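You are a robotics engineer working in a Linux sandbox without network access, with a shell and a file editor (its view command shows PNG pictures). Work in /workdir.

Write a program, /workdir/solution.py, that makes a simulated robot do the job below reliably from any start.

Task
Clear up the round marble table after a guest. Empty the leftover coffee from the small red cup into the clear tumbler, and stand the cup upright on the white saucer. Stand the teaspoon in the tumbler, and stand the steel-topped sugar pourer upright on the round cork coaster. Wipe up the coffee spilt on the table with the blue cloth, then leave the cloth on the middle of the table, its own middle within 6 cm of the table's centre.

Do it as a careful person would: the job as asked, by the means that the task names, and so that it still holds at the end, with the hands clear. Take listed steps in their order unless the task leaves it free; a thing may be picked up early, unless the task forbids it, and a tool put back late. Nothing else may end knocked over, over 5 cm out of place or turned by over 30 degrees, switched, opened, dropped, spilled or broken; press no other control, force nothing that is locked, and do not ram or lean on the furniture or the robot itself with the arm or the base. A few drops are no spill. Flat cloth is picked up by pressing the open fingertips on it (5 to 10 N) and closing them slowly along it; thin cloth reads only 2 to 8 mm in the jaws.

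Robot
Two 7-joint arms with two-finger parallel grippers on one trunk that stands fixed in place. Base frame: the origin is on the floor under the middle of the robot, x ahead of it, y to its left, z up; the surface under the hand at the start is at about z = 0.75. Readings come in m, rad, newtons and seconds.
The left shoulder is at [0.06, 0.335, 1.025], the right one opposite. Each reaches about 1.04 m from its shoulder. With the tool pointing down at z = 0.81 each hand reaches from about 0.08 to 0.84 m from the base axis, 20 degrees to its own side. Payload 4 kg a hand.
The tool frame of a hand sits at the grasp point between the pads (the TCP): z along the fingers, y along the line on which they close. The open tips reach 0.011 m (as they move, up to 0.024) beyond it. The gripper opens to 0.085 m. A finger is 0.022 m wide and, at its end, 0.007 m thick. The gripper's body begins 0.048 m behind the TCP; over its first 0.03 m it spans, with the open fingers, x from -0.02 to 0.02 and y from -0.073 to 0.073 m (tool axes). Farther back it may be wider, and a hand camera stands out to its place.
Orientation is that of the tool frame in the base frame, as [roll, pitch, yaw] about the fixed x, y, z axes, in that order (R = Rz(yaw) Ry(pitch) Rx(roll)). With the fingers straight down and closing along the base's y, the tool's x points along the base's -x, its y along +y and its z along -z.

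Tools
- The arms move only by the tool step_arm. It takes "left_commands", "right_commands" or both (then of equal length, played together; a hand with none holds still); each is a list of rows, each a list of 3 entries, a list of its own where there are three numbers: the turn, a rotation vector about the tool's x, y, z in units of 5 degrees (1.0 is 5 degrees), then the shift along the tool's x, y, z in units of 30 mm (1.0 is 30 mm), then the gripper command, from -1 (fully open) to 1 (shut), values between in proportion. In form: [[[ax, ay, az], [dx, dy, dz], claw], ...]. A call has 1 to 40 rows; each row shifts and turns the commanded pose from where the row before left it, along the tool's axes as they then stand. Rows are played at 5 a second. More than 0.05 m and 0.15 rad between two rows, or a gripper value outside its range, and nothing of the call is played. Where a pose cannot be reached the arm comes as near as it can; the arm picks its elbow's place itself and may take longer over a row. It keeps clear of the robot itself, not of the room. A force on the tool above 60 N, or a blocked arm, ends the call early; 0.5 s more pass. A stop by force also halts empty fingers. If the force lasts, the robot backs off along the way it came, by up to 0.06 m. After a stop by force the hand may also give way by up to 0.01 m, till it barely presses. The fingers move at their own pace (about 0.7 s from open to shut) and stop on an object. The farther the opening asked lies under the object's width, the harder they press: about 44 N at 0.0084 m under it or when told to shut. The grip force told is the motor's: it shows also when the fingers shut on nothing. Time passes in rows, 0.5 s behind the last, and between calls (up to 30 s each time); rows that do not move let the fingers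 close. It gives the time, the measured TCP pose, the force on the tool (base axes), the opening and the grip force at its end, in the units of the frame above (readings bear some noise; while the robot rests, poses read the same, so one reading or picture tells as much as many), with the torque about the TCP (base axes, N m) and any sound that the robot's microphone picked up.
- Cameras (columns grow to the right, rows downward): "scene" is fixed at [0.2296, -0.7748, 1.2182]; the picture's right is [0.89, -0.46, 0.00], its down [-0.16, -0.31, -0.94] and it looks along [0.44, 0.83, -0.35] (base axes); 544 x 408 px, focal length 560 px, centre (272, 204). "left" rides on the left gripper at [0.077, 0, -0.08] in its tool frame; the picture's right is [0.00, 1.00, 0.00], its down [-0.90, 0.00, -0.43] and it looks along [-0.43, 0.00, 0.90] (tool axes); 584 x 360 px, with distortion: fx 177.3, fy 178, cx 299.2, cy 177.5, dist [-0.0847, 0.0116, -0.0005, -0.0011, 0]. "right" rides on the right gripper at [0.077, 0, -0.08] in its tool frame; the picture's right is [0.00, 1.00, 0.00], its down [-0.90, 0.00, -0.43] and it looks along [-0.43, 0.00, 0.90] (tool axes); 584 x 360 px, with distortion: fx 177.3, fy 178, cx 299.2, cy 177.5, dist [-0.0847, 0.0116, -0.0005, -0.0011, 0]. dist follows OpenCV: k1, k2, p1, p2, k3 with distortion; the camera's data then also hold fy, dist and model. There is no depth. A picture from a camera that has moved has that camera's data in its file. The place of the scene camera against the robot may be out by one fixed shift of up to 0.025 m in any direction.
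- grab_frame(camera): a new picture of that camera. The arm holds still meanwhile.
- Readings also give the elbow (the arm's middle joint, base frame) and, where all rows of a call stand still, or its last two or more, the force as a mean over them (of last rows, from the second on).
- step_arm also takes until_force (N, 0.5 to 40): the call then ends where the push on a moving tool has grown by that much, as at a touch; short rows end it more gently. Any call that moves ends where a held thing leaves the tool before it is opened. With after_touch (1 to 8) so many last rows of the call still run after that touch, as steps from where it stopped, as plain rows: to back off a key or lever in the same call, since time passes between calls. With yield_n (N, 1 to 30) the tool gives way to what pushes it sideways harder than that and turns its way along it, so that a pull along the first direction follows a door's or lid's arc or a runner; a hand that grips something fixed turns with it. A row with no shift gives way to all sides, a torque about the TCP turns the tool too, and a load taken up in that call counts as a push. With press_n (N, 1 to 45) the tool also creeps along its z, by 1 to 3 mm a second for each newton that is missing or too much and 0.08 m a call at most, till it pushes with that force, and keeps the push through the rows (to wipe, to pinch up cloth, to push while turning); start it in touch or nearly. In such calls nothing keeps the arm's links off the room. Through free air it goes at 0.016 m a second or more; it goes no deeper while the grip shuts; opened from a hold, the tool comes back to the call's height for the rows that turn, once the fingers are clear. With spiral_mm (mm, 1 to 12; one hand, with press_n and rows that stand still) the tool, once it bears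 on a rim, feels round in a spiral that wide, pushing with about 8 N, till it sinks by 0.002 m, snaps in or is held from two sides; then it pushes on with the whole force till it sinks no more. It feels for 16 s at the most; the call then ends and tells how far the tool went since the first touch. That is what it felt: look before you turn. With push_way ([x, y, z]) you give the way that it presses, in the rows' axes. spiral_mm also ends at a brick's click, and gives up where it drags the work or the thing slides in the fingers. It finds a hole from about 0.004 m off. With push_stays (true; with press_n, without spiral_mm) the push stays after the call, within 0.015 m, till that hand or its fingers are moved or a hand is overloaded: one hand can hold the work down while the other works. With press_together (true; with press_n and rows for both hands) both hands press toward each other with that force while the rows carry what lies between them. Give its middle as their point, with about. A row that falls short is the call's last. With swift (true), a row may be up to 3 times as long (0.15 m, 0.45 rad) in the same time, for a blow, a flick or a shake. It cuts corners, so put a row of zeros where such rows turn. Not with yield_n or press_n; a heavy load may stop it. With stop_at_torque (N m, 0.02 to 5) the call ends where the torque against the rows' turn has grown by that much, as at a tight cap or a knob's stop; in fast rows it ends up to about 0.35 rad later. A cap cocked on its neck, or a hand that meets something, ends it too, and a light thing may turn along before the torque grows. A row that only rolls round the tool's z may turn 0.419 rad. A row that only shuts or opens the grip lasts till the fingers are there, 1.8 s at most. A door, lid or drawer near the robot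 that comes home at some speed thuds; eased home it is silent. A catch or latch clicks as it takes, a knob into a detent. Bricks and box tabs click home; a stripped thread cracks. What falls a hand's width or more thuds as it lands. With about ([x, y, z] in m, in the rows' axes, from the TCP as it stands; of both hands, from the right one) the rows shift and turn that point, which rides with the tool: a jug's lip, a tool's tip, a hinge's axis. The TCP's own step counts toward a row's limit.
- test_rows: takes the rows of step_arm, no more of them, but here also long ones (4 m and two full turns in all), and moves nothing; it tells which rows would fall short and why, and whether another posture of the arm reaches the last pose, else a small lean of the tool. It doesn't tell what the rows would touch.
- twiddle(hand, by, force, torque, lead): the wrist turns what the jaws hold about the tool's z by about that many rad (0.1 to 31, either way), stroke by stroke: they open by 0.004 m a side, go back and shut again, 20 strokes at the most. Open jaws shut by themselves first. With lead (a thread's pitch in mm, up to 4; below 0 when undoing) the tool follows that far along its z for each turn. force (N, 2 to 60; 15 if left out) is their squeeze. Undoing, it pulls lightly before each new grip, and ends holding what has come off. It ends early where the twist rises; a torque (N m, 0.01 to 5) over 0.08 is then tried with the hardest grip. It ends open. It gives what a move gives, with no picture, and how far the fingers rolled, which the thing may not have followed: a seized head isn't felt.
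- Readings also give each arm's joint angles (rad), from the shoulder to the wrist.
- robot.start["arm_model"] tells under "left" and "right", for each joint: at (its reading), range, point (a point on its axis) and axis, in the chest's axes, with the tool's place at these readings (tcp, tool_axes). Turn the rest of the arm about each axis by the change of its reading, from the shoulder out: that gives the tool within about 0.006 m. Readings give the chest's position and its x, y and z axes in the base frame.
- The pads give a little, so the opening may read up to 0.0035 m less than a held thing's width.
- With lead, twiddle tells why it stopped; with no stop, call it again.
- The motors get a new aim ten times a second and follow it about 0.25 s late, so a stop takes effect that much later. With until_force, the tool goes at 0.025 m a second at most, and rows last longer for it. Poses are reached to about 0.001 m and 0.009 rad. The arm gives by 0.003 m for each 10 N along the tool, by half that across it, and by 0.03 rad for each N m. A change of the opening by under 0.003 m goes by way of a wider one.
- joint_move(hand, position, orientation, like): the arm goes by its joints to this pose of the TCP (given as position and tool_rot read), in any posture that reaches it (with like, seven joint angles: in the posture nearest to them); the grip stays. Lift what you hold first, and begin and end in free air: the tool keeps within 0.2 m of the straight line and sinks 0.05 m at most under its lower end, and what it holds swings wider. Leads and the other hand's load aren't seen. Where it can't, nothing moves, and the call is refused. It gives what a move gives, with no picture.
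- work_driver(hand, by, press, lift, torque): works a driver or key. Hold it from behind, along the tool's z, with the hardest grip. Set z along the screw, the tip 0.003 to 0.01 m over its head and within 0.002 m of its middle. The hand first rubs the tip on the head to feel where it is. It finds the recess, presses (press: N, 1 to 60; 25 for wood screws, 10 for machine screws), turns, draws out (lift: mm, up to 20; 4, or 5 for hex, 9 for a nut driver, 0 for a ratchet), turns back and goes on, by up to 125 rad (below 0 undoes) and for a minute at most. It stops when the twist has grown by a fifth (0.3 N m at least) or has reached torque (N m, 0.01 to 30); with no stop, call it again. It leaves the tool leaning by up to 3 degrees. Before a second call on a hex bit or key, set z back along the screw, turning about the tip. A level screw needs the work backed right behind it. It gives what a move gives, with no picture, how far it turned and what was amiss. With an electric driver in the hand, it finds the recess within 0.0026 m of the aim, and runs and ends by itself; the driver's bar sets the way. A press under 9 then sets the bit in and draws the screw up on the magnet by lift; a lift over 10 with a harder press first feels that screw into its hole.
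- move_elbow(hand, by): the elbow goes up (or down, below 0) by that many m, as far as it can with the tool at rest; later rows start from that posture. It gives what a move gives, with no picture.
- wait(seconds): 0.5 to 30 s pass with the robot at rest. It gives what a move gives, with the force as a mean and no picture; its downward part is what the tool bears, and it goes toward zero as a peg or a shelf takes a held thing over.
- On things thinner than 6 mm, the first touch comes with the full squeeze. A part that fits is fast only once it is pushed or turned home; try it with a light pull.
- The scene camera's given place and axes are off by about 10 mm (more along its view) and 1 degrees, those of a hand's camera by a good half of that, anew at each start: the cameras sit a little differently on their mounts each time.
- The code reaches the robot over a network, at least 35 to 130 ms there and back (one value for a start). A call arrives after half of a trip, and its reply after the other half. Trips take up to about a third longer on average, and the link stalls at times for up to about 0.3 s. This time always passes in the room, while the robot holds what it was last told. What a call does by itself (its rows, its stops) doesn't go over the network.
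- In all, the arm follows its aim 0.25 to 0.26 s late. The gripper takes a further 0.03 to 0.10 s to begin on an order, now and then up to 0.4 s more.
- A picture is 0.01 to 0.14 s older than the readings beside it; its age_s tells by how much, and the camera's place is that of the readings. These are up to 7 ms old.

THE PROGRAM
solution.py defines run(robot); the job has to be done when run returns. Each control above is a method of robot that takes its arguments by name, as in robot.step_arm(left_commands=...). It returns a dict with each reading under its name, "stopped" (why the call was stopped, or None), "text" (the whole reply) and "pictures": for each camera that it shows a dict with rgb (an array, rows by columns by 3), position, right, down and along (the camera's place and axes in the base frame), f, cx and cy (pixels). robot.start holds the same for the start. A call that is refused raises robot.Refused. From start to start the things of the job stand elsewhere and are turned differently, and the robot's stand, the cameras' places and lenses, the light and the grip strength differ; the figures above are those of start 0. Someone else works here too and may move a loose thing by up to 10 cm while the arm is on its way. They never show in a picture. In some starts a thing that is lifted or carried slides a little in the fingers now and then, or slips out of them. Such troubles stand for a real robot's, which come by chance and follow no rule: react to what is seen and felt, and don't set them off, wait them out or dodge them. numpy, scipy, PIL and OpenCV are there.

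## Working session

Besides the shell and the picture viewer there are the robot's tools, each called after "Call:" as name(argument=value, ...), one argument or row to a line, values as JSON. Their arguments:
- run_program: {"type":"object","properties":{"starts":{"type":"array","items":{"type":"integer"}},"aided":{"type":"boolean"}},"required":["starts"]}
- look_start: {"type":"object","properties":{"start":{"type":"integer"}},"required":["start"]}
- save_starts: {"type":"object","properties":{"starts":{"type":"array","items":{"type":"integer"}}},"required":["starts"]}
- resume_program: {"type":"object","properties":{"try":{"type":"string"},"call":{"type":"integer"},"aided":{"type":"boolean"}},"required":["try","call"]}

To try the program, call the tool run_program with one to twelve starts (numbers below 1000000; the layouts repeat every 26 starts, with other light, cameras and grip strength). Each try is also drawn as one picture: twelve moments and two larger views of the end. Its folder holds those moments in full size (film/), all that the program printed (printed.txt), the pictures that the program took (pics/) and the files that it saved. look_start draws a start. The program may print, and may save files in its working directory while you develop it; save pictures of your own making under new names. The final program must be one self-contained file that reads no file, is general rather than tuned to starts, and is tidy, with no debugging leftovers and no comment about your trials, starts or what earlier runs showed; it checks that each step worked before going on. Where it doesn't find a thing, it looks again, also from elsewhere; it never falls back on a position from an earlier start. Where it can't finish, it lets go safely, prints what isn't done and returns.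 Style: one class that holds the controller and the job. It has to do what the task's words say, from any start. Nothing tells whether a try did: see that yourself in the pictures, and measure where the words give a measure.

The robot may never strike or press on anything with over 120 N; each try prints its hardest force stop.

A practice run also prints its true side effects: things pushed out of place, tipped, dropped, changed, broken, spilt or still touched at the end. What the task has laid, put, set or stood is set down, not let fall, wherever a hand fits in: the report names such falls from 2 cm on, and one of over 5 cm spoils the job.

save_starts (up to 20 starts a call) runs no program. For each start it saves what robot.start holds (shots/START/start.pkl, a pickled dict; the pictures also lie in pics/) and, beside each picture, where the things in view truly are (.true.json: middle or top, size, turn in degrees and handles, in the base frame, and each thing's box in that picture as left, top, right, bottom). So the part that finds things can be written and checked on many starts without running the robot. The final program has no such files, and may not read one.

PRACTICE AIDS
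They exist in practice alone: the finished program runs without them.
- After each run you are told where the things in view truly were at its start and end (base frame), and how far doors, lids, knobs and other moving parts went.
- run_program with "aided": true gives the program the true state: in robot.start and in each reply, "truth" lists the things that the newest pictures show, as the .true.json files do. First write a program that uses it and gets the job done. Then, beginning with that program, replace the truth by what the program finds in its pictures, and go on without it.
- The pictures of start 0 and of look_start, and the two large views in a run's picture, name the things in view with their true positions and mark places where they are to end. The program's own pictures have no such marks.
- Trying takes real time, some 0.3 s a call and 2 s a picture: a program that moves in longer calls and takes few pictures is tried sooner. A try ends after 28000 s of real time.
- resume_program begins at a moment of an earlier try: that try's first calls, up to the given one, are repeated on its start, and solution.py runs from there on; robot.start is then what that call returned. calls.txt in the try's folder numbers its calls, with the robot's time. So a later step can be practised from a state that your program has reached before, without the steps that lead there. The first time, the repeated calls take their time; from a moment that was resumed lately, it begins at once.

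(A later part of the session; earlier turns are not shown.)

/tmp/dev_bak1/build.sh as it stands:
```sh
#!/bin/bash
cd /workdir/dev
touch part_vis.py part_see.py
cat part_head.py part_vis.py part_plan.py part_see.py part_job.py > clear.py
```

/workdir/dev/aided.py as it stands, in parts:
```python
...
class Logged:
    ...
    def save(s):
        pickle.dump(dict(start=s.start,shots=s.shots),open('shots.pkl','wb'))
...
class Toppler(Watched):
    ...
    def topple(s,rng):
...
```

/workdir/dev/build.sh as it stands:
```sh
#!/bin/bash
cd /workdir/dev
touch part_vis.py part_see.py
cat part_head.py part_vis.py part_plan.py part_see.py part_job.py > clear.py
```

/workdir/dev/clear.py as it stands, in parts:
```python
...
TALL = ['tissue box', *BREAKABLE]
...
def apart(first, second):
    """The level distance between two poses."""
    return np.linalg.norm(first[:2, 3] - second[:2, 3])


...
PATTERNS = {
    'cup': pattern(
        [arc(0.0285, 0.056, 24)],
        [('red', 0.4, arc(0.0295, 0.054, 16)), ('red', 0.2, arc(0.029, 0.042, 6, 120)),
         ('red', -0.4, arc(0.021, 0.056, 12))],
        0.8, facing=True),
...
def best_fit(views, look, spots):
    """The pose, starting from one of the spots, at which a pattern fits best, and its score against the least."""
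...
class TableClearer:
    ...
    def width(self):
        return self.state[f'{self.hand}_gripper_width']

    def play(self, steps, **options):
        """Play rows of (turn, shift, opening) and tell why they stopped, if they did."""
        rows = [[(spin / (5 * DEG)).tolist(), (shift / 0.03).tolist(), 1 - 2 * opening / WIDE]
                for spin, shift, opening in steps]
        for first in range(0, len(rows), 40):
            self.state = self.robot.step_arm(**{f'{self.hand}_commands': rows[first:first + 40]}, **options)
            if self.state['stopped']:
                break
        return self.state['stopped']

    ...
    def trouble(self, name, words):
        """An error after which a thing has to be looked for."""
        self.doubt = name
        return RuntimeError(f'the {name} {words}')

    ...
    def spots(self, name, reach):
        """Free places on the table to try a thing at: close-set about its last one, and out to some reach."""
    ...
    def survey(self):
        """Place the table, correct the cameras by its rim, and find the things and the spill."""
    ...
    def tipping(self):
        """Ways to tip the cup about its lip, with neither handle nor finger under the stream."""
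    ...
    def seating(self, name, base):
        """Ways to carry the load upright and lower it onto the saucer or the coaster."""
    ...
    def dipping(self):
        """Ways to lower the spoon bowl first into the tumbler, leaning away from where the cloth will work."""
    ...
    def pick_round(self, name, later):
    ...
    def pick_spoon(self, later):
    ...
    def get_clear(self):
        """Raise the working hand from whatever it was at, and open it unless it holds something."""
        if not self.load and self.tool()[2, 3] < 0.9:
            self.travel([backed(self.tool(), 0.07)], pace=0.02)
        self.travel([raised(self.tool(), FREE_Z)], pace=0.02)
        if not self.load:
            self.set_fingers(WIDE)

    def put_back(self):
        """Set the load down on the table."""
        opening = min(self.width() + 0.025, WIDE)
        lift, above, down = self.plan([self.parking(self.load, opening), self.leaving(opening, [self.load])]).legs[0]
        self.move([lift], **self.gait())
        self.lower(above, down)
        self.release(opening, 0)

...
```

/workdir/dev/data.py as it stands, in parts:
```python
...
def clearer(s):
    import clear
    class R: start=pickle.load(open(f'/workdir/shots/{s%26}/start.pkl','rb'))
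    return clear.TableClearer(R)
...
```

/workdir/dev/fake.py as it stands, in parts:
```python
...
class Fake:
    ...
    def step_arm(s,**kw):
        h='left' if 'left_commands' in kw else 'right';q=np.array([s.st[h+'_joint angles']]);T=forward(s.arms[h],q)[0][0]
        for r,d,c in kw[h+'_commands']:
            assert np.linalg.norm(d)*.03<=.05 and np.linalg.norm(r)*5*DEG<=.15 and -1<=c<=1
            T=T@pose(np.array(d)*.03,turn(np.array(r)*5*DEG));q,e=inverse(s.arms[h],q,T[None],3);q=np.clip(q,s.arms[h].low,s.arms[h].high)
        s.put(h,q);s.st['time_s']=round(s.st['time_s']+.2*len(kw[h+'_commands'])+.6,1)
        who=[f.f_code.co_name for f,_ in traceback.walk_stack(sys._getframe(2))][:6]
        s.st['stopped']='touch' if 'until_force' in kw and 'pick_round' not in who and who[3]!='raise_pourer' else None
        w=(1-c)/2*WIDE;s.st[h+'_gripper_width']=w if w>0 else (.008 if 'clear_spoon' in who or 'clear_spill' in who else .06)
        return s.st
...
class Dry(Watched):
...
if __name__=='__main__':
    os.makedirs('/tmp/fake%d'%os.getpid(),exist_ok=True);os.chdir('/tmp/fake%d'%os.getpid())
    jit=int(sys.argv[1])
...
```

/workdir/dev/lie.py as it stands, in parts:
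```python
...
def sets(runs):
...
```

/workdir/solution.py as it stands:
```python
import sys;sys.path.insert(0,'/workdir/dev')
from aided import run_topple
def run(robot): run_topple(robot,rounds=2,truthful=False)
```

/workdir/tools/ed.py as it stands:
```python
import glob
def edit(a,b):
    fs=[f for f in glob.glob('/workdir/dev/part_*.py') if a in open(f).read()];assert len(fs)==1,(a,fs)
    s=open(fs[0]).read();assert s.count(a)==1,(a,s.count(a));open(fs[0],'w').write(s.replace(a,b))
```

```bash
cd /workdir && for s in 9 13; do echo "=== $s"; tail -14 runs/051_start$s/log.txt | cut -c1-260; done; echo; echo ==== 13; grep -n "'coaster', \[\|TOPPLED\|CONTACT\|TROUBLE\|plan \[.grasping_l\|plan \[.park\|lyi \|touch<raise" runs/051_start13/log.txt | cut -c1-250; echo ==== 22;  grep -n "'pourer', \[\|TOPPLED\|CONTACT\|TROUBLE\|plan \[.grasping_l\|lyi " runs/051_start22/log.txt | cut -c1-250
```

```text
=== 9
132 step_arm left 1 play<set_fingers<approach<pick_round {} t 325.4 p [0.6363, 0.1313, 1.0193] F [-0.1, 0.7, 0.8] w 0.0854 0.0 q [ 0.62  0.72  0.27  0.96  0.17  1.41 -1.4 ]  
133 step_arm left 3 play<move<approach {} t 326.6 p [0.6617, 0.1819, 0.924] F [0.5, 0.9, 0.5] w 0.0854 0.1 q [ 0.8   0.79  0.44  1.39  0.48  0.91 -1.62]  
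134 picture left look<look<approach<pick_round []
    SEEN True | pou -1,-2 1.33/1.21
135 step_arm left 2 play<move<pick_round {} t 327.9 p [0.6834, 0.2011, 0.8886] F [-0.5, 0.2, 1.3] w 0.0854 0.0 q [ 0.75  0.85  0.45  1.4   0.48  0.81 -1.63]  
136 picture left look<look<follow<pick_round []
    SEEN True | pou -1,-4 1.3/1.24
137 step_arm left 14 play<touch<pick_round {'until_force': 4} t 331.5 p [0.706, 0.2249, 0.846] F [0.5, -0.4, -0.9] w 0.0854 0.2 q [ 0.7   0.94  0.45  1.38  0.48  0.73 -1.63]  
138 picture left look<look<follow<pick_round []
    SEEN True | pou -2,-1 0.46/1.2
139 step_arm left 1 play<set_fingers<grip<pick_round {} t 333.4 p [0.7057, 0.2253, 0.8471] F [-0.3, 0.7, 2.7] w 0.0601 20.7 q [ 0.7   0.94  0.45  1.37  0.48  0.73 -1.62]  
    plan ['seating', 'leaving'] left cost 0.73 direct cpu 0.1 [(48, 40), (48, 40)]
          room {} margin {}
140 step_arm left 7 play<move<approach {} t 335.7 p [0.6883, 0.1936, 0.913] F [-0.5, -0.8, -0.5] w 0.0003 15.4 q [ 0.75  0.83  0.44  1.33  0.46  0.88 -1.58] stopped in row 7 (left hand): the held thing left the tool; the comman 
=== 13
155 step_arm left 1 play<set_fingers<approach<pick_round {} t 353.4 p [0.5452, 0.1641, 1.0203] F [0.0, -0.8, -0.1] w 0.0852 0.0 q [ 0.5   0.48 -0.06  1.38  0.39  1.29 -1.61]  
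156 step_arm left 4 play<move<approach {} t 354.9 p [0.5912, 0.2044, 0.9227] F [0.0, 0.3, 0.7] w 0.0852 0.1 q [ 0.67  0.78  0.16  1.34  0.6   1.27 -2.07]  
157 picture left look<look<approach<pick_round []
    SEEN True | pou -0,2 1.37/1.48
158 step_arm left 2 play<move<pick_round {} t 356.1 p [0.6022, 0.229, 0.8884] F [0.9, -0.7, 1.0] w 0.0852 0.0 q [ 0.64  0.82  0.17  1.39  0.61  1.17 -2.08]  
159 picture left look<look<follow<pick_round []
    SEEN True | pou -0,-0 1.49/1.35
160 step_arm left 14 play<touch<pick_round {'until_force': 4} t 359.8 p [0.6135, 0.2621, 0.8487] F [0.0, 0.9, 0.2] w 0.0852 0.1 q [ 0.58  0.87  0.19  1.44  0.63  1.05 -2.09]  
161 picture left look<look<follow<pick_round []
    SEEN True | pou -2,-0 0.61/1.4
162 step_arm left 1 play<set_fingers<grip<pick_round {} t 361.6 p [0.6133, 0.2622, 0.8489] F [0.0, -0.2, 0.3] w 0.0595 43.8 q [ 0.58  0.87  0.19  1.44  0.64  1.05 -2.09]  
    plan ['seating', 'leaving'] left cost 0.85 direct cpu 0.1 [(52, 40), (52, 40)]
          room {} margin {}
163 step_arm left 12 play<move<approach {} t 365.1 p [0.7076, 0.1436, 0.9159] F [-0.8, -0.3, -0.2] w 0.0002 31.6 q [ 0.61  0.93  0.09  1.04  0.67  1.18 -1.73] stopped in row 12 (left hand): the held thing left the tool; the comma 

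==== 13
5:3 picture left look<look<look_at<scan [('cup', [0.651, -0.225, 0.778], 114.0, 0), ('tumbler', [0.548, -0.101, 0.796], 134.0, 0), ('saucer', [0.833, -0.164, 0.76], 170.0, 0), ('teaspoon', [0.382, -0.081, 0.757], 5.0, 0), ('pourer', [0.682, 0.32, 0.8
51:    CONTACT pourer True -0.8
56:    TOPPLED toward -12 from 50
60:34 picture left look<look<look_at<look_round [('pourer', [0.735, 0.21, 0.781], -113.0, 93), ('coaster', [0.818, 0.282, 0.753], 83.0, 0)]
98:    plan ['grasping_lying', 'parking', 'leaving'] left cost 22.14 entry cpu 1.7 [(84, 17), (-74, 88), (-74, 88)]
105:    SEEN True | lyi -3,-0 y-12 1.33 | lyi -3,-1 y-13 1.4
107:60 step_arm left 14 play<touch<raise_pourer {'until_force': 4} t 141.9 p [0.7337, 0.1926, 0.833] F [-0.4, 1.3, 1.4] w 0.0852 0.4 q [ 0.47  1.21  0.61  0.57 -0.28  1.46  0.24] stopped in row 4 (left hand): the force on the tool changed by as much 
108:    TROUBLE RuntimeError('the lying pourer was met early by a finger')
142:    plan ['grasping_lying', 'parking', 'leaving'] left cost 13.37 entry cpu 2.3 [(41, 17), (-74, 88), (-74, 88)]
149:    SEEN True | lyi -8,-1 y-55 1.23 | lyi -7,-1 y-53 1.43
151:87 step_arm left 14 play<touch<raise_pourer {'until_force': 4} t 206.6 p [0.7519, 0.1258, 0.783] F [-0.5, -0.7, 0.1] w 0.0852 0.1 q [ 0.35  1.17 -0.14  0.77  0.44  1.12  0.55]  
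153:    plan ['parking', 'leaving'] left cost 10.10 direct cpu 0.4 [(-74, 88), (-74, 88)]
158:    CONTACT lying pourer True -1.0
194:    CONTACT pourer True -4.0
199:    TOPPLED toward -148 from 50
241:    plan ['grasping_lying', 'parking', 'leaving'] left cost 7.37 entry cpu 1.9 [(34, 26), (-90, 67), (-90, 67)]
248:    SEEN True | lyi 1,-0 y2 1.35 | lyi 4,2 y2 1.35
250:142 step_arm left 14 play<touch<raise_pourer {'until_force': 4} t 326.5 p [0.553, 0.267, 0.7855] F [0.9, 0.0, -0.2] w 0.0849 0.1 q [-0.02  0.78 -0.53  1.98  1.43  0.73  0.95]  
252:    plan ['parking', 'leaving'] left cost 5.94 direct cpu 0.3 [(-90, 67), (-90, 67)]
257:    CONTACT lying pourer True -2.3
==== 22
5:3 picture left look<look<look_at<scan [('cup', [0.575, -0.244, 0.778], 87.0, 0), ('tumbler', [0.535, -0.021, 0.796], 45.0, 0), ('saucer', [0.854, -0.172, 0.76], 92.0, 0), ('teaspoon', [0.423, -0.167, 0.757], -124.0, 0), ('pourer', [0.686, 0.296, 0.
51:    CONTACT pourer True -5.5
56:    TOPPLED toward 91 from 50
60:34 picture left look<look<look_at<look_round [('pourer', [0.693, 0.235, 0.781], 179.0, 93)]
99:    plan ['grasping_lying', 'parking', 'leaving'] left cost 2.67 entry cpu 2.1 [(-90, 26), (-60, 67), (-60, 67)]
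106:    SEEN True | lyi -4,-2 y-1 1.1 | lyi 0,-1 y-2 1.42
115:    CONTACT lying pourer True -0.4
121:69 picture left look<look<look_at<look_round [('pourer', [0.694, 0.233, 0.817], 36.0, 0)]
149:    CONTACT pourer True -3.9
154:    TOPPLED toward 96 from 80
158:90 picture left look<look<look_at<look_round [('pourer', [0.654, 0.163, 0.781], 3.0, 93)]
196:    LOCATE 6 ['pourer'] | lyi NONE 1.0 | tis [0.898 0.049] 2.09 | tum 0,-1 1.36 | cup 1,-0 y-0 1.5/1.99 | pou NONE 0.69 | clo 5,-3  | coa -1,-1 1.82 | sau 5,2 1.35 | spo 0,-4 y1 1.41
197:    TROUBLE RuntimeError('the pourer is not to be seen')
260:    plan ['grasping_lying', 'parking', 'leaving'] left cost 3.58 entry cpu 2.6 [(-83, 26), (-30, 67), (-30, 67)]
267:    SEEN True | lyi -4,-2 y2 1.01 | lyi -0,-0 y1 1.18
276:    CONTACT lying pourer True 0.9
284:161 picture left look<look<look_at<look_round [('pourer', [0.713, 0.163, 0.817], -64.0, 0)]
311:175 picture left look<look<approach<lower_onto [('pourer', [0.724, 0.231, 0.883], -104.0, 0)]
317:    CONTACT pourer True 0.0
320:180 picture left look<look<stand_on<clear_pourer [('pourer', [0.891, 0.253, 0.823], -104.0, 0)]
```

```bash
cd /workdir && for s in 8 9 13 14 17 22 25; do echo "== $s"; grep -h "TOPPLED\|CONTACT lying\|lyi " runs/051_start$s/log.txt | grep -o "TOPPLED.*\|CONTACT.*\|lyi [^|]*" | tr '\n' ';' | cut -c1-420; echo; done
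```

```text
== 8
TOPPLED toward -131 from 50;lyi -2,1 y-11 1.19 ;lyi 0,0 y-9 1.22;CONTACT lying pourer True 0.3;TOPPLED toward 165 from 65;lyi -1,-0 y-1 1.31 ;lyi -0,-1 y-3 1.48;CONTACT lying pourer True 1.0;

== 9
TOPPLED toward -161 from 80;lyi 1,0 y-2 1.35 ;lyi 8,-2 y-4 1.08;CONTACT lying pourer True -5.6;TOPPLED toward 125 from 65;lyi -1,-2 y-1 1.02 ;lyi 0,-2 y-1 1.11;CONTACT lying pourer True 3.6;

== 13
TOPPLED toward -12 from 50;lyi -3,-0 y-12 1.33 ;lyi -3,-1 y-13 1.4;lyi -8,-1 y-55 1.23 ;lyi -7,-1 y-53 1.43;CONTACT lying pourer True -1.0;TOPPLED toward -148 from 50;lyi 1,-0 y2 1.35 ;lyi 4,2 y2 1.35;CONTACT lying pourer True -2.3;

== 14
TOPPLED toward 173 from 65;lyi -1,-2 y4 1.27 ;lyi -4,-0 y5 1.26;CONTACT lying pourer True 3.7;TOPPLED toward -102 from 80;lyi -3,2 y-0 1.3 ;lyi -2,1 y0 1.16;CONTACT lying pourer True -0.0;

== 17
TOPPLED toward 113 from 80;lyi -2,-3 y0 1.2 ;lyi 0,-1 y-2 1.31;CONTACT lying pourer True 0.1;TOPPLED toward 115 from 65;lyi -0,-1 y-2 1.24 ;lyi -1,-0 y-4 1.33;CONTACT lying pourer True 0.5;

== 22
TOPPLED toward 91 from 50;lyi -4,-2 y-1 1.1 ;lyi 0,-1 y-2 1.42;CONTACT lying pourer True -0.4;TOPPLED toward 96 from 80;lyi NONE 1.0 ;lyi -4,-2 y2 1.01 ;lyi -0,-0 y1 1.18;CONTACT lying pourer True 0.9;

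== 25
TOPPLED toward -116 from 80;lyi 1,1 y2 1.1 ;lyi 2,0 y2 1.26;CONTACT lying pourer True -0.8;TOPPLED toward 149 from 50;lyi -1,-2 y0 1.27 ;lyi -0,0 y-2 1.47;CONTACT lying pourer True -0.0;
```

```bash
cd /workdir && sed -n 98,116p runs/051_start13/log.txt | cut -c1-250; cd dev; cat > /tmp/c2.py <<'E'
import sys;sys.path.insert(0,'/workdir/dev')
from lie import *
L=PATTERNS['lying pourer'];R=None
for run,kind,V,F,jj in sets(sys.argv[1:]):
    if kind=='round': R=(V,F)
    if kind!='scan': continue
    j=clearer(0);j.centre=jj.centre;j.things={k:v for k,v in jj.things.items() if 'pourer' not in k};S=j.spots('lying pourer',np.inf);far=np.linalg.norm(S-F[:3,3],axis=1)>.1;o=[]
    for W in [V]+([V+R[0]] if R and apart(R[1],F)<.003 else []):
        f,m=best_fit(W,L,S);g,n=best_fit(W,L,S[far]);o.append('%.2f (%.0f mm) false %.2f'%(m*L.least,apart(f,F)*1e3,n*L.least))
    print(run[4:],' | '.join(o),flush=True)
E
export OMP_NUM_THREADS=1; (python /tmp/c2.py 051_start8 051_start9 051_start13 051_start25 > /tmp/l1.txt 2>&1 & python /tmp/c2.py 051_start14 051_start17 051_start22 > /tmp/l2.txt 2>&1; wait); cat /tmp/l1.txt /tmp/l2.txt
```

```text
    plan ['grasping_lying', 'parking', 'leaving'] left cost 22.14 entry cpu 1.7 [(84, 17), (-74, 88), (-74, 88)]
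          room {'tissue box': 4} margin {}
54 joint_move right 0 swing<rest<use<begin {} t 131.1 p [0.3001, -0.4199, 1.0505] F [-1.2, 0.7, -0.6] w 0.0853 0.2 q [ 0.77 -0.89  0.78  2.26  0.42  1.    0.29]  
55 joint_move left 0 swing<begin<approach<raise_pourer {} t 136.6 p [0.687, 0.1828, 0.9999] F [-0.1, -0.5, -0.6] w 0.0852 0.0 q [ 0.51  1.    0.68  0.5  -0.26  1.75  0.26]  
56 step_arm left 1 play<set_fingers<approach<raise_pourer {} t 137.4 p [0.6868, 0.1827, 1.0] F [-0.5, 1.1, -0.5] w 0.0852 0.1 q [ 0.51  1.    0.68  0.5  -0.26  1.75  0.26]  
57 step_arm left 3 play<move<approach {} t 138.6 p [0.6845, 0.1836, 0.9018] F [0.3, -0.5, 0.8] w 0.0852 0.2 q [ 0.58  1.02  0.65  0.8  -0.25  1.45  0.25]  
58 picture left look<look<approach<raise_pourer []
    SEEN True | lyi -3,-0 y-12 1.33 | lyi -3,-1 y-13 1.4
59 step_arm left 5 play<move<raise_pourer {} t 140.5 p [0.7335, 0.1915, 0.8356] F [0.1, -0.2, -0.4] w 0.0852 0.1 q [ 0.47  1.21  0.61  0.56 -0.28  1.47  0.24]  
60 step_arm left 14 play<touch<raise_pourer {'until_force': 4} t 141.9 p [0.7337, 0.1926, 0.833] F [-0.4, 1.3, 1.4] w 0.0852 0.4 q [ 0.47  1.21  0.61  0.57 -0.28  1.46  0.24] stopped in row 4 (left hand): the force on the tool changed by as much 
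    TROUBLE RuntimeError('the lying pourer was met early by a finger')
61 step_arm left 4 play<get_clear<safely {} t 143.2 p [0.7305, 0.1735, 0.8993] F [-0.8, -1.0, -0.6] w 0.0852 0.0 q [ 0.45  1.19  0.6   0.37 -0.26  1.67  0.2 ]  
62 step_arm left 6 play<get_clear<safely {} t 145.3 p [0.7287, 0.1736, 0.9518] F [-0.4, -0.1, 1.3] w 0.0852 0.0 q [ 0.37  1.24  0.63  0.04 -0.32  1.92  0.18]  
63 step_arm left 1 play<set_fingers<get_clear<safely {} t 146.1 p [0.7287, 0.1736, 0.9518] F [0.7, 0.3, -0.1] w 0.0852 0.1 q [ 0.37  1.24  0.63  0.04 -0.32  1.92  0.18]  
    plan ['viewing'] left cost 1.27 entry cpu 0.1 [(-60, 20)]
          room {} margin {}
64 step_arm left 2 play<swing<begin {} t 147.3 p [0.7274, 0.1736, 0.9602] F [-0.1, -0.4, -0.2] w 0.0852 0.1 q [ 0.37  1.23  0.64  0.04 -0.33  1.92  0.18]  
65 joint_move left 0 swing<begin<look_at<scan {} t 152.3 p [0.4893, 0.3466, 1.0201] F [0.8, 0.0, 0.4] w 0.0852 0.0 q [-0.55  0.27 -0.35  1.71 -0.27  1.09  1.38]  
66 step_arm left 1 play<move<look_at {} t 153.1 p [0.4898, 0.3441, 1.0201] F [0.3, 0.8, -0.3] w 0.0852 0.0 q [-0.55  0.26 -0.35  1.72 -0.28  1.08  1.39]  
start8 1.04 (2 mm) false 0.69 | 1.04 (3 mm) false 0.70
start8 1.14 (1 mm) false 0.71 | 1.13 (1 mm) false 0.66
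start9 1.17 (1 mm) false 0.66 | 1.21 (1 mm) false 0.71
start9 0.88 (2 mm) false 0.67 | 0.92 (2 mm) false 0.65
start13 1.16 (3 mm) false 0.67 | 1.10 (4 mm) false 0.66
start13 1.07 (8 mm) false 0.67
start13 1.18 (1 mm) false 0.68 | 1.24 (1 mm) false 0.62
start25 0.95 (2 mm) false 0.70 | 1.01 (3 mm) false 0.68
start25 1.10 (3 mm) false 0.71 | 1.14 (3 mm) false 0.67
start14 1.10 (3 mm) false 0.69 | 1.12 (0 mm) false 0.72
start14 1.13 (4 mm) false 0.69 | 1.14 (4 mm) false 0.70
start17 1.05 (3 mm) false 0.66 | 1.10 (3 mm) false 0.63
start17 1.08 (2 mm) false 0.67 | 1.07 (3 mm) false 0.53
start22 0.96 (5 mm) false 0.70 | 0.99 (5 mm) false 0.70
start22 0.87 (4 mm) false 0.72 | 0.90 (4 mm) false 0.71
start22 0.89 (3 mm) false 0.83 | 0.92 (4 mm) false 0.79
start22 0.88 (4 mm) false 0.72 | 0.91 (4 mm) false 0.72
```

```bash
cd /workdir && python - <<'E'
import sys;sys.path.insert(0,'/workdir/tools')
from ed import edit
edit("        0.87, turning=True, origin=(-0.025, 0, 0)),","        0.82, turning=True, origin=(-0.025, 0, 0)),")
E
bash dev/build.sh; cd dev; cat > /tmp/pb.py <<'E'
import sys;sys.path.insert(0,'/workdir/dev')
from fake import *
os.makedirs('/tmp/fake%d'%os.getpid(),exist_ok=True);os.chdir('/tmp/fake%d'%os.getpid())
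class F2(Fake):
    w=.06
    def step_arm(s,**kw):
        st=super().step_arm(**kw);h='left' if 'left_commands' in kw else 'right'
        if kw[h+'_commands'][-1][2]==1: st[h+'_gripper_width']=s.w
        return st
for n in map(int,sys.argv[1:]):
    out=[]
    for name in ('cup','spoon','pourer','cloth'):
        f=F2(n);j=Dry(f);j.survey();f.w=.06 if name in TALL else .008;home=j.things[name]
        if n%2 and name!='cloth': j.spill=np.empty((0,3))
        try:
            {'cup':lambda:j.pick_round('cup',[j.tipping()]),'spoon':lambda:j.pick_spoon([j.dipping()]),'pourer':lambda:j.pick_round('pourer',[j.seating('pourer','coaster')]),'cloth':j.pick_cloth}[name]()
            j.get_clear();j.put_back();out.append('%s %.0f'%(name,apart(home,j.things[name])*1e3))
        except RuntimeError as e: out.append(f'{name} {e}')
    print(n,out,flush=True)
E
export OMP_NUM_THREADS=1; (python /tmp/pb.py 0 1 2 3 4 5 6 > /tmp/l1.txt 2>&1 & python /tmp/pb.py 7 8 9 10 11 12 > /tmp/l2.txt 2>&1; wait); cat /tmp/l1.txt /tmp/l2.txt; cd ..; diff keep/v4.py dev/clear.py; awk 'length>120' dev/clear.py | wc -l
```

```text
0 ['cup 60', 'spoon 0', 'pourer 0', 'cloth 0']
1 ['cup 0', 'spoon 0', 'pourer 0', 'cloth 0']
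2 ['cup 0', 'spoon 0', 'pourer 60', 'cloth 0']
3 ['cup 0', 'spoon 0', 'pourer 0', 'cloth 0']
4 ['cup 0', 'spoon 0', 'pourer 0', 'cloth 0']
5 ['cup 0', 'spoon 60', 'pourer 0', 'cloth 0']
6 ['cup 0', 'spoon 0', 'pourer 60', 'cloth 0']
7 ['cup 0', 'spoon 0', 'pourer 60', 'cloth 0']
8 ['cup 0', 'spoon 0', 'pourer 0', 'cloth 0']
9 ['cup 60', 'spoon 0', 'pourer 0', 'cloth 0']
10 ['cup 0', 'spoon 0', 'pourer 0', 'cloth 0']
11 ['cup 0', 'spoon 0', 'pourer 60', 'cloth 0']
12 ['cup 60', 'spoon 0', 'pourer 0', 'cloth 0']
42a43
>     'lying pourer': (0.055, 0.02, 0.014, 0.068),
53a55
> LOADS['lying pourer'] = LOADS['pourer']
64c66,67
< GRIP_WIDTHS = {'cup': (0.052, 0.066), 'pourer': (0.05, 0.067), 'spoon': (EMPTY, 0.014), 'cloth': (EMPTY, 0.05)}
---
> GRIP_WIDTHS = {'cup': (0.052, 0.066), 'pourer': (0.05, 0.067), 'lying pourer': (0.055, 0.07),
>                'spoon': (EMPTY, 0.014), 'cloth': (EMPTY, 0.05)}
377a381
>     plain = ramp(np.hypot(warm, 0.6 * yellow), 0.16, 0.08) * ramp(green, -0.9, -0.5)
385c389,390
<         'plain': ramp(np.hypot(warm, 0.6 * yellow), 0.16, 0.08) * ramp(green, -0.9, -0.5),
---
>         'plain': plain,
>         'sugar': plain * ramp(yellow, 0.015, 0.045),
414a420,421
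> # The pourer's own frame when it lies on its side with its cap toward x.
> TOPPLED = pose(np.array([-0.0675, 0, 0.0345]), turn(93 * DEG * Y) @ turn(np.pi * Z))
454a462,468
>     'lying pourer': pattern(
>         [placed(TOPPLED, points) for points in (
>             arc(0.031, 0.004, 6, 120), arc(0.03, 0.086, 6, 120), arc(0.028, 0.116, 6, 120),
>             *both_sides(line((0, 0.032, 0.01), (0, 0.03, 0.08), 6)))],
>         [('sugar', 0.6, placed(TOPPLED, np.vstack([arc(0.022, z, 2, 120) for z in (0.02, 0.04, 0.06)]))),
>          ('plain', -0.3, placed(TOPPLED, np.vstack([arc(0.028, z, 3, 70) for z in (0.095, 0.12)])))],
>         0.82, turning=True, origin=(-0.025, 0, 0)),
635,636c649,650
<         hold = np.linalg.inv(tool) @ self.things[name]
<         if name in TALL:
---
>         hold = np.linalg.inv(tool) @ self.things[name] @ (TOPPLED if name == 'lying pourer' else np.eye(4))
>         if name != 'spoon':
871,872c885,886
<         if name in TALL and others:
<             spots = spots[box_distances(spots, self.boxes(others)).min(1) > 0]
---
>         if name not in FLAT and others:
>             spots = spots[box_distances(spots, self.boxes(others)).min(1) > 0.015]
927a942,949
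>     def pourer_lies(self, views):
>         """Look for the pourer lying on its side, and note it if it is there."""
>         self.things.pop('pourer', None)
>         frame = self.fit('lying pourer', views, np.inf)
>         if frame is not None:
>             self.things['lying pourer'] = frame
>         return frame is not None
> 
952c974,976
<             if shows(views) or (name in TALL and not self.locate(views, [name], LOW_BAR)):
---
>             if shows(views) or (name == 'pourer' and self.pourer_lies(views)):
>                 return
>             if name in TALL and not self.locate(views, [name], LOW_BAR):
1072a1097,1106
>     def grasping_lying(self):
>         """Grasps from above across the toppled pourer's waist, with the camera on the side of its cap."""
>         def options(route):
>             frame = self.things['lying pourer']
>             for roll, tilt in product((0, -16, 16), (-5, -15, -26)):
>                 grasp = frame @ pose(0.031 * Z, turn(roll * DEG * X) @ leaning(0, tilt * DEG), 0.005 * Z)
>                 above = backed(grasp, 0.12)
>                 yield [vantage(above, frame[:3, 3]), above, grasp], abs(roll) / 8
>         return stage_of(options, WIDE, takes='lying pourer', ignore=['lying pourer', 'cloth'])
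> 
1134,1135c1168,1175
<     def parking(self):
<         """Ways to set the load down on a free, dry spot, near where it was taken from if that can be."""
---
>     def parking(self, name, opening):
>         """Ways to stand the load on a free, dry spot, near where it was taken from if that can be."""
>         origin = self.things[name]
>         spots = level_grid(np.array([*origin[:2, 3], TABLE_Z]), 0.24, 0.06).reshape(-1, 3)
>         free = np.linalg.norm(spots - self.centre, axis=1) < TABLE_RADIUS - 0.06
>         free &= box_distances(spots, self.boxes(other for other in self.things if other != name)).min(1) > 0.04
>         free &= cKDTree(self.spill).query(spots)[0] > 0.08
> 
1137,1147c1177,1181
<             origin = self.things[self.load]
<             yaw = azimuth_of((route.pose @ route.hold)[:, 0])
<             for point in level_grid(np.array([*origin[:2, 3], TABLE_Z]), 0.24, 0.04).reshape(-1, 3):
<                 wet = len(self.spill) and np.linalg.norm(self.spill - point, axis=1).min() < 0.08
<                 if wet or np.linalg.norm(point - self.centre) > TABLE_RADIUS - 0.06:
<                     continue
<                 for swivel in (0, wrapped(azimuth_of(origin[:, 0]) - yaw), -0.6, 0.6):
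<                     down = pose(point, turn((yaw + swivel) * Z)) @ np.linalg.inv(route.hold)
<                     above = shifted(down, 0.12 * Z)
<                     yield [raised(route.pose, above[2, 3]), above, down], 15 * apart(down @ route.hold, origin)
<         return stage_of(options, self.width(), load=self.load)
---
>             for point, yaw in product(spots[free], np.arange(0, 360, 30) * DEG):
>                 down = pose(point, turn(yaw * Z)) @ np.linalg.inv(route.hold)
>                 above = shifted(down, 0.12 * Z)
>                 yield [raised(route.pose, above[2, 3]), above, down], 15 * apart(down @ route.hold, origin)
>         return stage_of(options, opening, load=name)
1319a1354,1365
>     def raise_pourer(self):
>         """Take the toppled pourer by its waist and stand it on the table again."""
>         name = 'lying pourer'
>         later = [self.parking(name, WIDE), self.leaving(WIDE, [name])]
>         above, grasp = self.approach(name, [self.grasping_lying(), *later])
>         self.move([above, backed(grasp, 0.055)], pace=0.03)
>         if self.touch(grasp, 4):
>             raise self.trouble(name, 'was met early by a finger')
>         self.grip(name)
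>         self.put_back()
>         self.things['pourer'], self.doubt = self.things.pop(name), 'pourer'
> 
1387c1433
<         lift, above, down = self.plan([self.parking(), self.leaving(opening, [self.load])]).legs[0]
---
>         lift, above, down = self.plan([self.parking(self.load, opening), self.leaving(opening, [self.load])]).legs[0]
1416a1463
>         self.things.pop('lying pourer', None)
1419c1466,1468
<         if not self.done(errand):
---
>         if 'lying pourer' in self.things:
>             self.raise_pourer()
>         elif not self.done(errand):
0
```

```bash
cd /workdir && cp dev/clear.py solution.py && cp dev/clear.py keep/v5.py && mkdir -p keep/parts_v5 && cp dev/part_*.py keep/parts_v5/ && python -c "import solution"
```

```text
(no output)
```

Call:
run_program(
  starts=[100],
)

```text
start 100: the program ran to its end; ended at 309 s after 141 calls; force stops 0; side effects: none; picture: runs/052_start100/film.png
truly, at the start (base frame, m): espresso cup middle [0.575, -0.244, 0.778], turned 87.0 degrees; tumbler middle [0.535, -0.021, 0.796], turned 45.0 degrees; saucer middle [0.854, -0.172, 0.76], turned 92.0 degrees; teaspoon middle [0.423, -0.167, 0.757], turned -124.0 degrees; sugar pourer middle [0.686, 0.296, 0.817], turned 123.0 degrees; coaster middle [0.891, 0.256, 0.753], turned -74.0 degrees; microfibre cloth middle [0.476, 0.197, 0.757]; round marble table top [0.653, 0.05, 0.75], turned -90.0 degrees
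truly, at the end (base frame, m): espresso cup middle [0.845, -0.177, 0.784], turned -169.0 degrees; tumbler middle [0.535, -0.021, 0.796], turned 45.0 degrees; saucer middle [0.854, -0.172, 0.76], turned 92.0 degrees; teaspoon middle [0.534, -0.008, 0.817], turned -78.0 degrees; sugar pourer middle [0.892, 0.256, 0.823], turned 123.0 degrees; coaster middle [0.891, 0.256, 0.753], turned -74.0 degrees; microfibre cloth middle [0.651, 0.049, 0.771]; round marble table top [0.653, 0.05, 0.75], turned -90.0 degrees
Trouble: the spoon is not in the fingers.
Trouble: the spoon is not between the fingers.
The table is cleared.
```

```bash
cd /workdir && cat >> dev/aided.py <<'E'
class Once(Toppler):
    """Dev only: the whole job, with the pourer laid over once."""
    truthful=False
    def clear_pourer(s):
        if not hasattr(s,'fell'):
            s.topple(np.random.default_rng(int(s.robot.start['pictures']['left']['rgb'].sum())));raise s.trouble('pourer','was laid over for practice')
        super().clear_pourer()
def run_once(robot):
    j=Once(robot)
    try: j.run()
    finally: j.robot.save();print('cpu %.0f s'%time.process_time())
E
printf "import sys;sys.path.insert(0,'/workdir/dev')\nfrom aided import run_once as run\n" > solution.py
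```

```text
(no output)
```

Call:
run_program(
  starts=[21,10,19],
  aided=true,
)

```text
start 21: the program ran to its end; ended at 447 s after 195 calls; force stops 0; side effects: none; picture: runs/053_start21/film.png
truly, at the start (base frame, m): espresso cup middle [0.663, -0.218, 0.778], turned 161.0 degrees; tumbler middle [0.531, -0.165, 0.796], turned 120.0 degrees; saucer middle [0.857, -0.125, 0.76], turned -171.0 degrees; teaspoon middle [0.383, -0.072, 0.757], turned 22.0 degrees; sugar pourer middle [0.585, 0.444, 0.817], turned -82.0 degrees; coaster middle [0.896, 0.309, 0.753], turned 120.0 degrees; microfibre cloth middle [0.476, 0.247, 0.757]; round marble table top [0.653, 0.1, 0.75], turned -90.0 degrees
truly, at the end (base frame, m): espresso cup middle [0.852, -0.121, 0.784], turned 166.0 degrees; tumbler middle [0.521, -0.094, 0.796], turned 127.0 degrees; saucer middle [0.857, -0.125, 0.76], turned -171.0 degrees; teaspoon middle [0.519, -0.081, 0.817], turned -71.0 degrees; sugar pourer middle [0.891, 0.308, 0.823], turned -139.0 degrees; coaster middle [0.896, 0.309, 0.753], turned 120.0 degrees; microfibre cloth middle [0.66, 0.102, 0.771]; round marble table top [0.653, 0.1, 0.75], turned -90.0 degrees
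Trouble: the tumbler is not where it was.
Trouble: the spoon is not in the fingers.
Trouble: the pourer was laid over for practice.
The table is cleared.
cpu 68 s

start 10: the program ran to its end; ended at 382 s after 163 calls; force stops 0; side effects: none; picture: runs/053_start10/film.png
truly, at the start (base frame, m): espresso cup middle [0.604, -0.341, 0.778], turned -104.0 degrees; tumbler middle [0.443, -0.257, 0.796], turned 123.0 degrees; saucer middle [0.759, -0.217, 0.76], turned 165.0 degrees; teaspoon middle [0.471, -0.066, 0.757], turned 68.0 degrees; sugar pourer middle [0.721, 0.255, 0.817], turned -50.0 degrees; coaster middle [0.867, 0.21, 0.753], turned -11.0 degrees; microfibre cloth middle [0.426, 0.147, 0.757]; round marble table top [0.603, 0.0, 0.75], turned -90.0 degrees
truly, at the end (base frame, m): espresso cup middle [0.757, -0.224, 0.784], turned -119.0 degrees; tumbler middle [0.443, -0.257, 0.796], turned 123.0 degrees; saucer middle [0.759, -0.217, 0.76], turned 165.0 degrees; teaspoon middle [0.444, -0.27, 0.817], turned 94.0 degrees; sugar pourer middle [0.868, 0.21, 0.823], turned 151.0 degrees; coaster middle [0.867, 0.21, 0.753], turned -11.0 degrees; microfibre cloth middle [0.608, 0.0, 0.773]; round marble table top [0.603, 0.0, 0.75], turned -90.0 degrees
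Trouble: the pourer was laid over for practice.
The table is cleared.
cpu 58 s

start 19: the program ran to its end; ended at 412 s after 170 calls; force stops 0; side effects: none; picture: runs/053_start19/film.png
truly, at the start (base frame, m): espresso cup middle [0.65, -0.302, 0.778], turned 78.0 degrees; tumbler middle [0.59, -0.13, 0.796], turned 129.0 degrees; saucer middle [0.817, -0.175, 0.76], turned 161.0 degrees; teaspoon middle [0.442, -0.086, 0.757], turned -16.0 degrees; sugar pourer middle [0.867, 0.329, 0.817], turned 167.0 degrees; coaster middle [0.689, 0.119, 0.753], turned 35.0 degrees; microfibre cloth middle [0.476, 0.197, 0.757]; round marble table top [0.653, 0.05, 0.75], turned -90.0 degrees
truly, at the end (base frame, m): espresso cup middle [0.81, -0.17, 0.784], turned 164.0 degrees; tumbler middle [0.59, -0.13, 0.796], turned 129.0 degrees; saucer middle [0.817, -0.175, 0.76], turned 161.0 degrees; teaspoon middle [0.587, -0.118, 0.817], turned -76.0 degrees; sugar pourer middle [0.689, 0.118, 0.823], turned 145.0 degrees; coaster middle [0.689, 0.119, 0.753], turned 35.0 degrees; microfibre cloth middle [0.619, 0.012, 0.77]; round marble table top [0.653, 0.05, 0.75], turned -90.0 degrees
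Trouble: the pourer was laid over for practice.
The table is cleared.
cpu 59 s
```

```bash
cd /workdir && cp keep/v5.py solution.py
```

```text
(no output)
```

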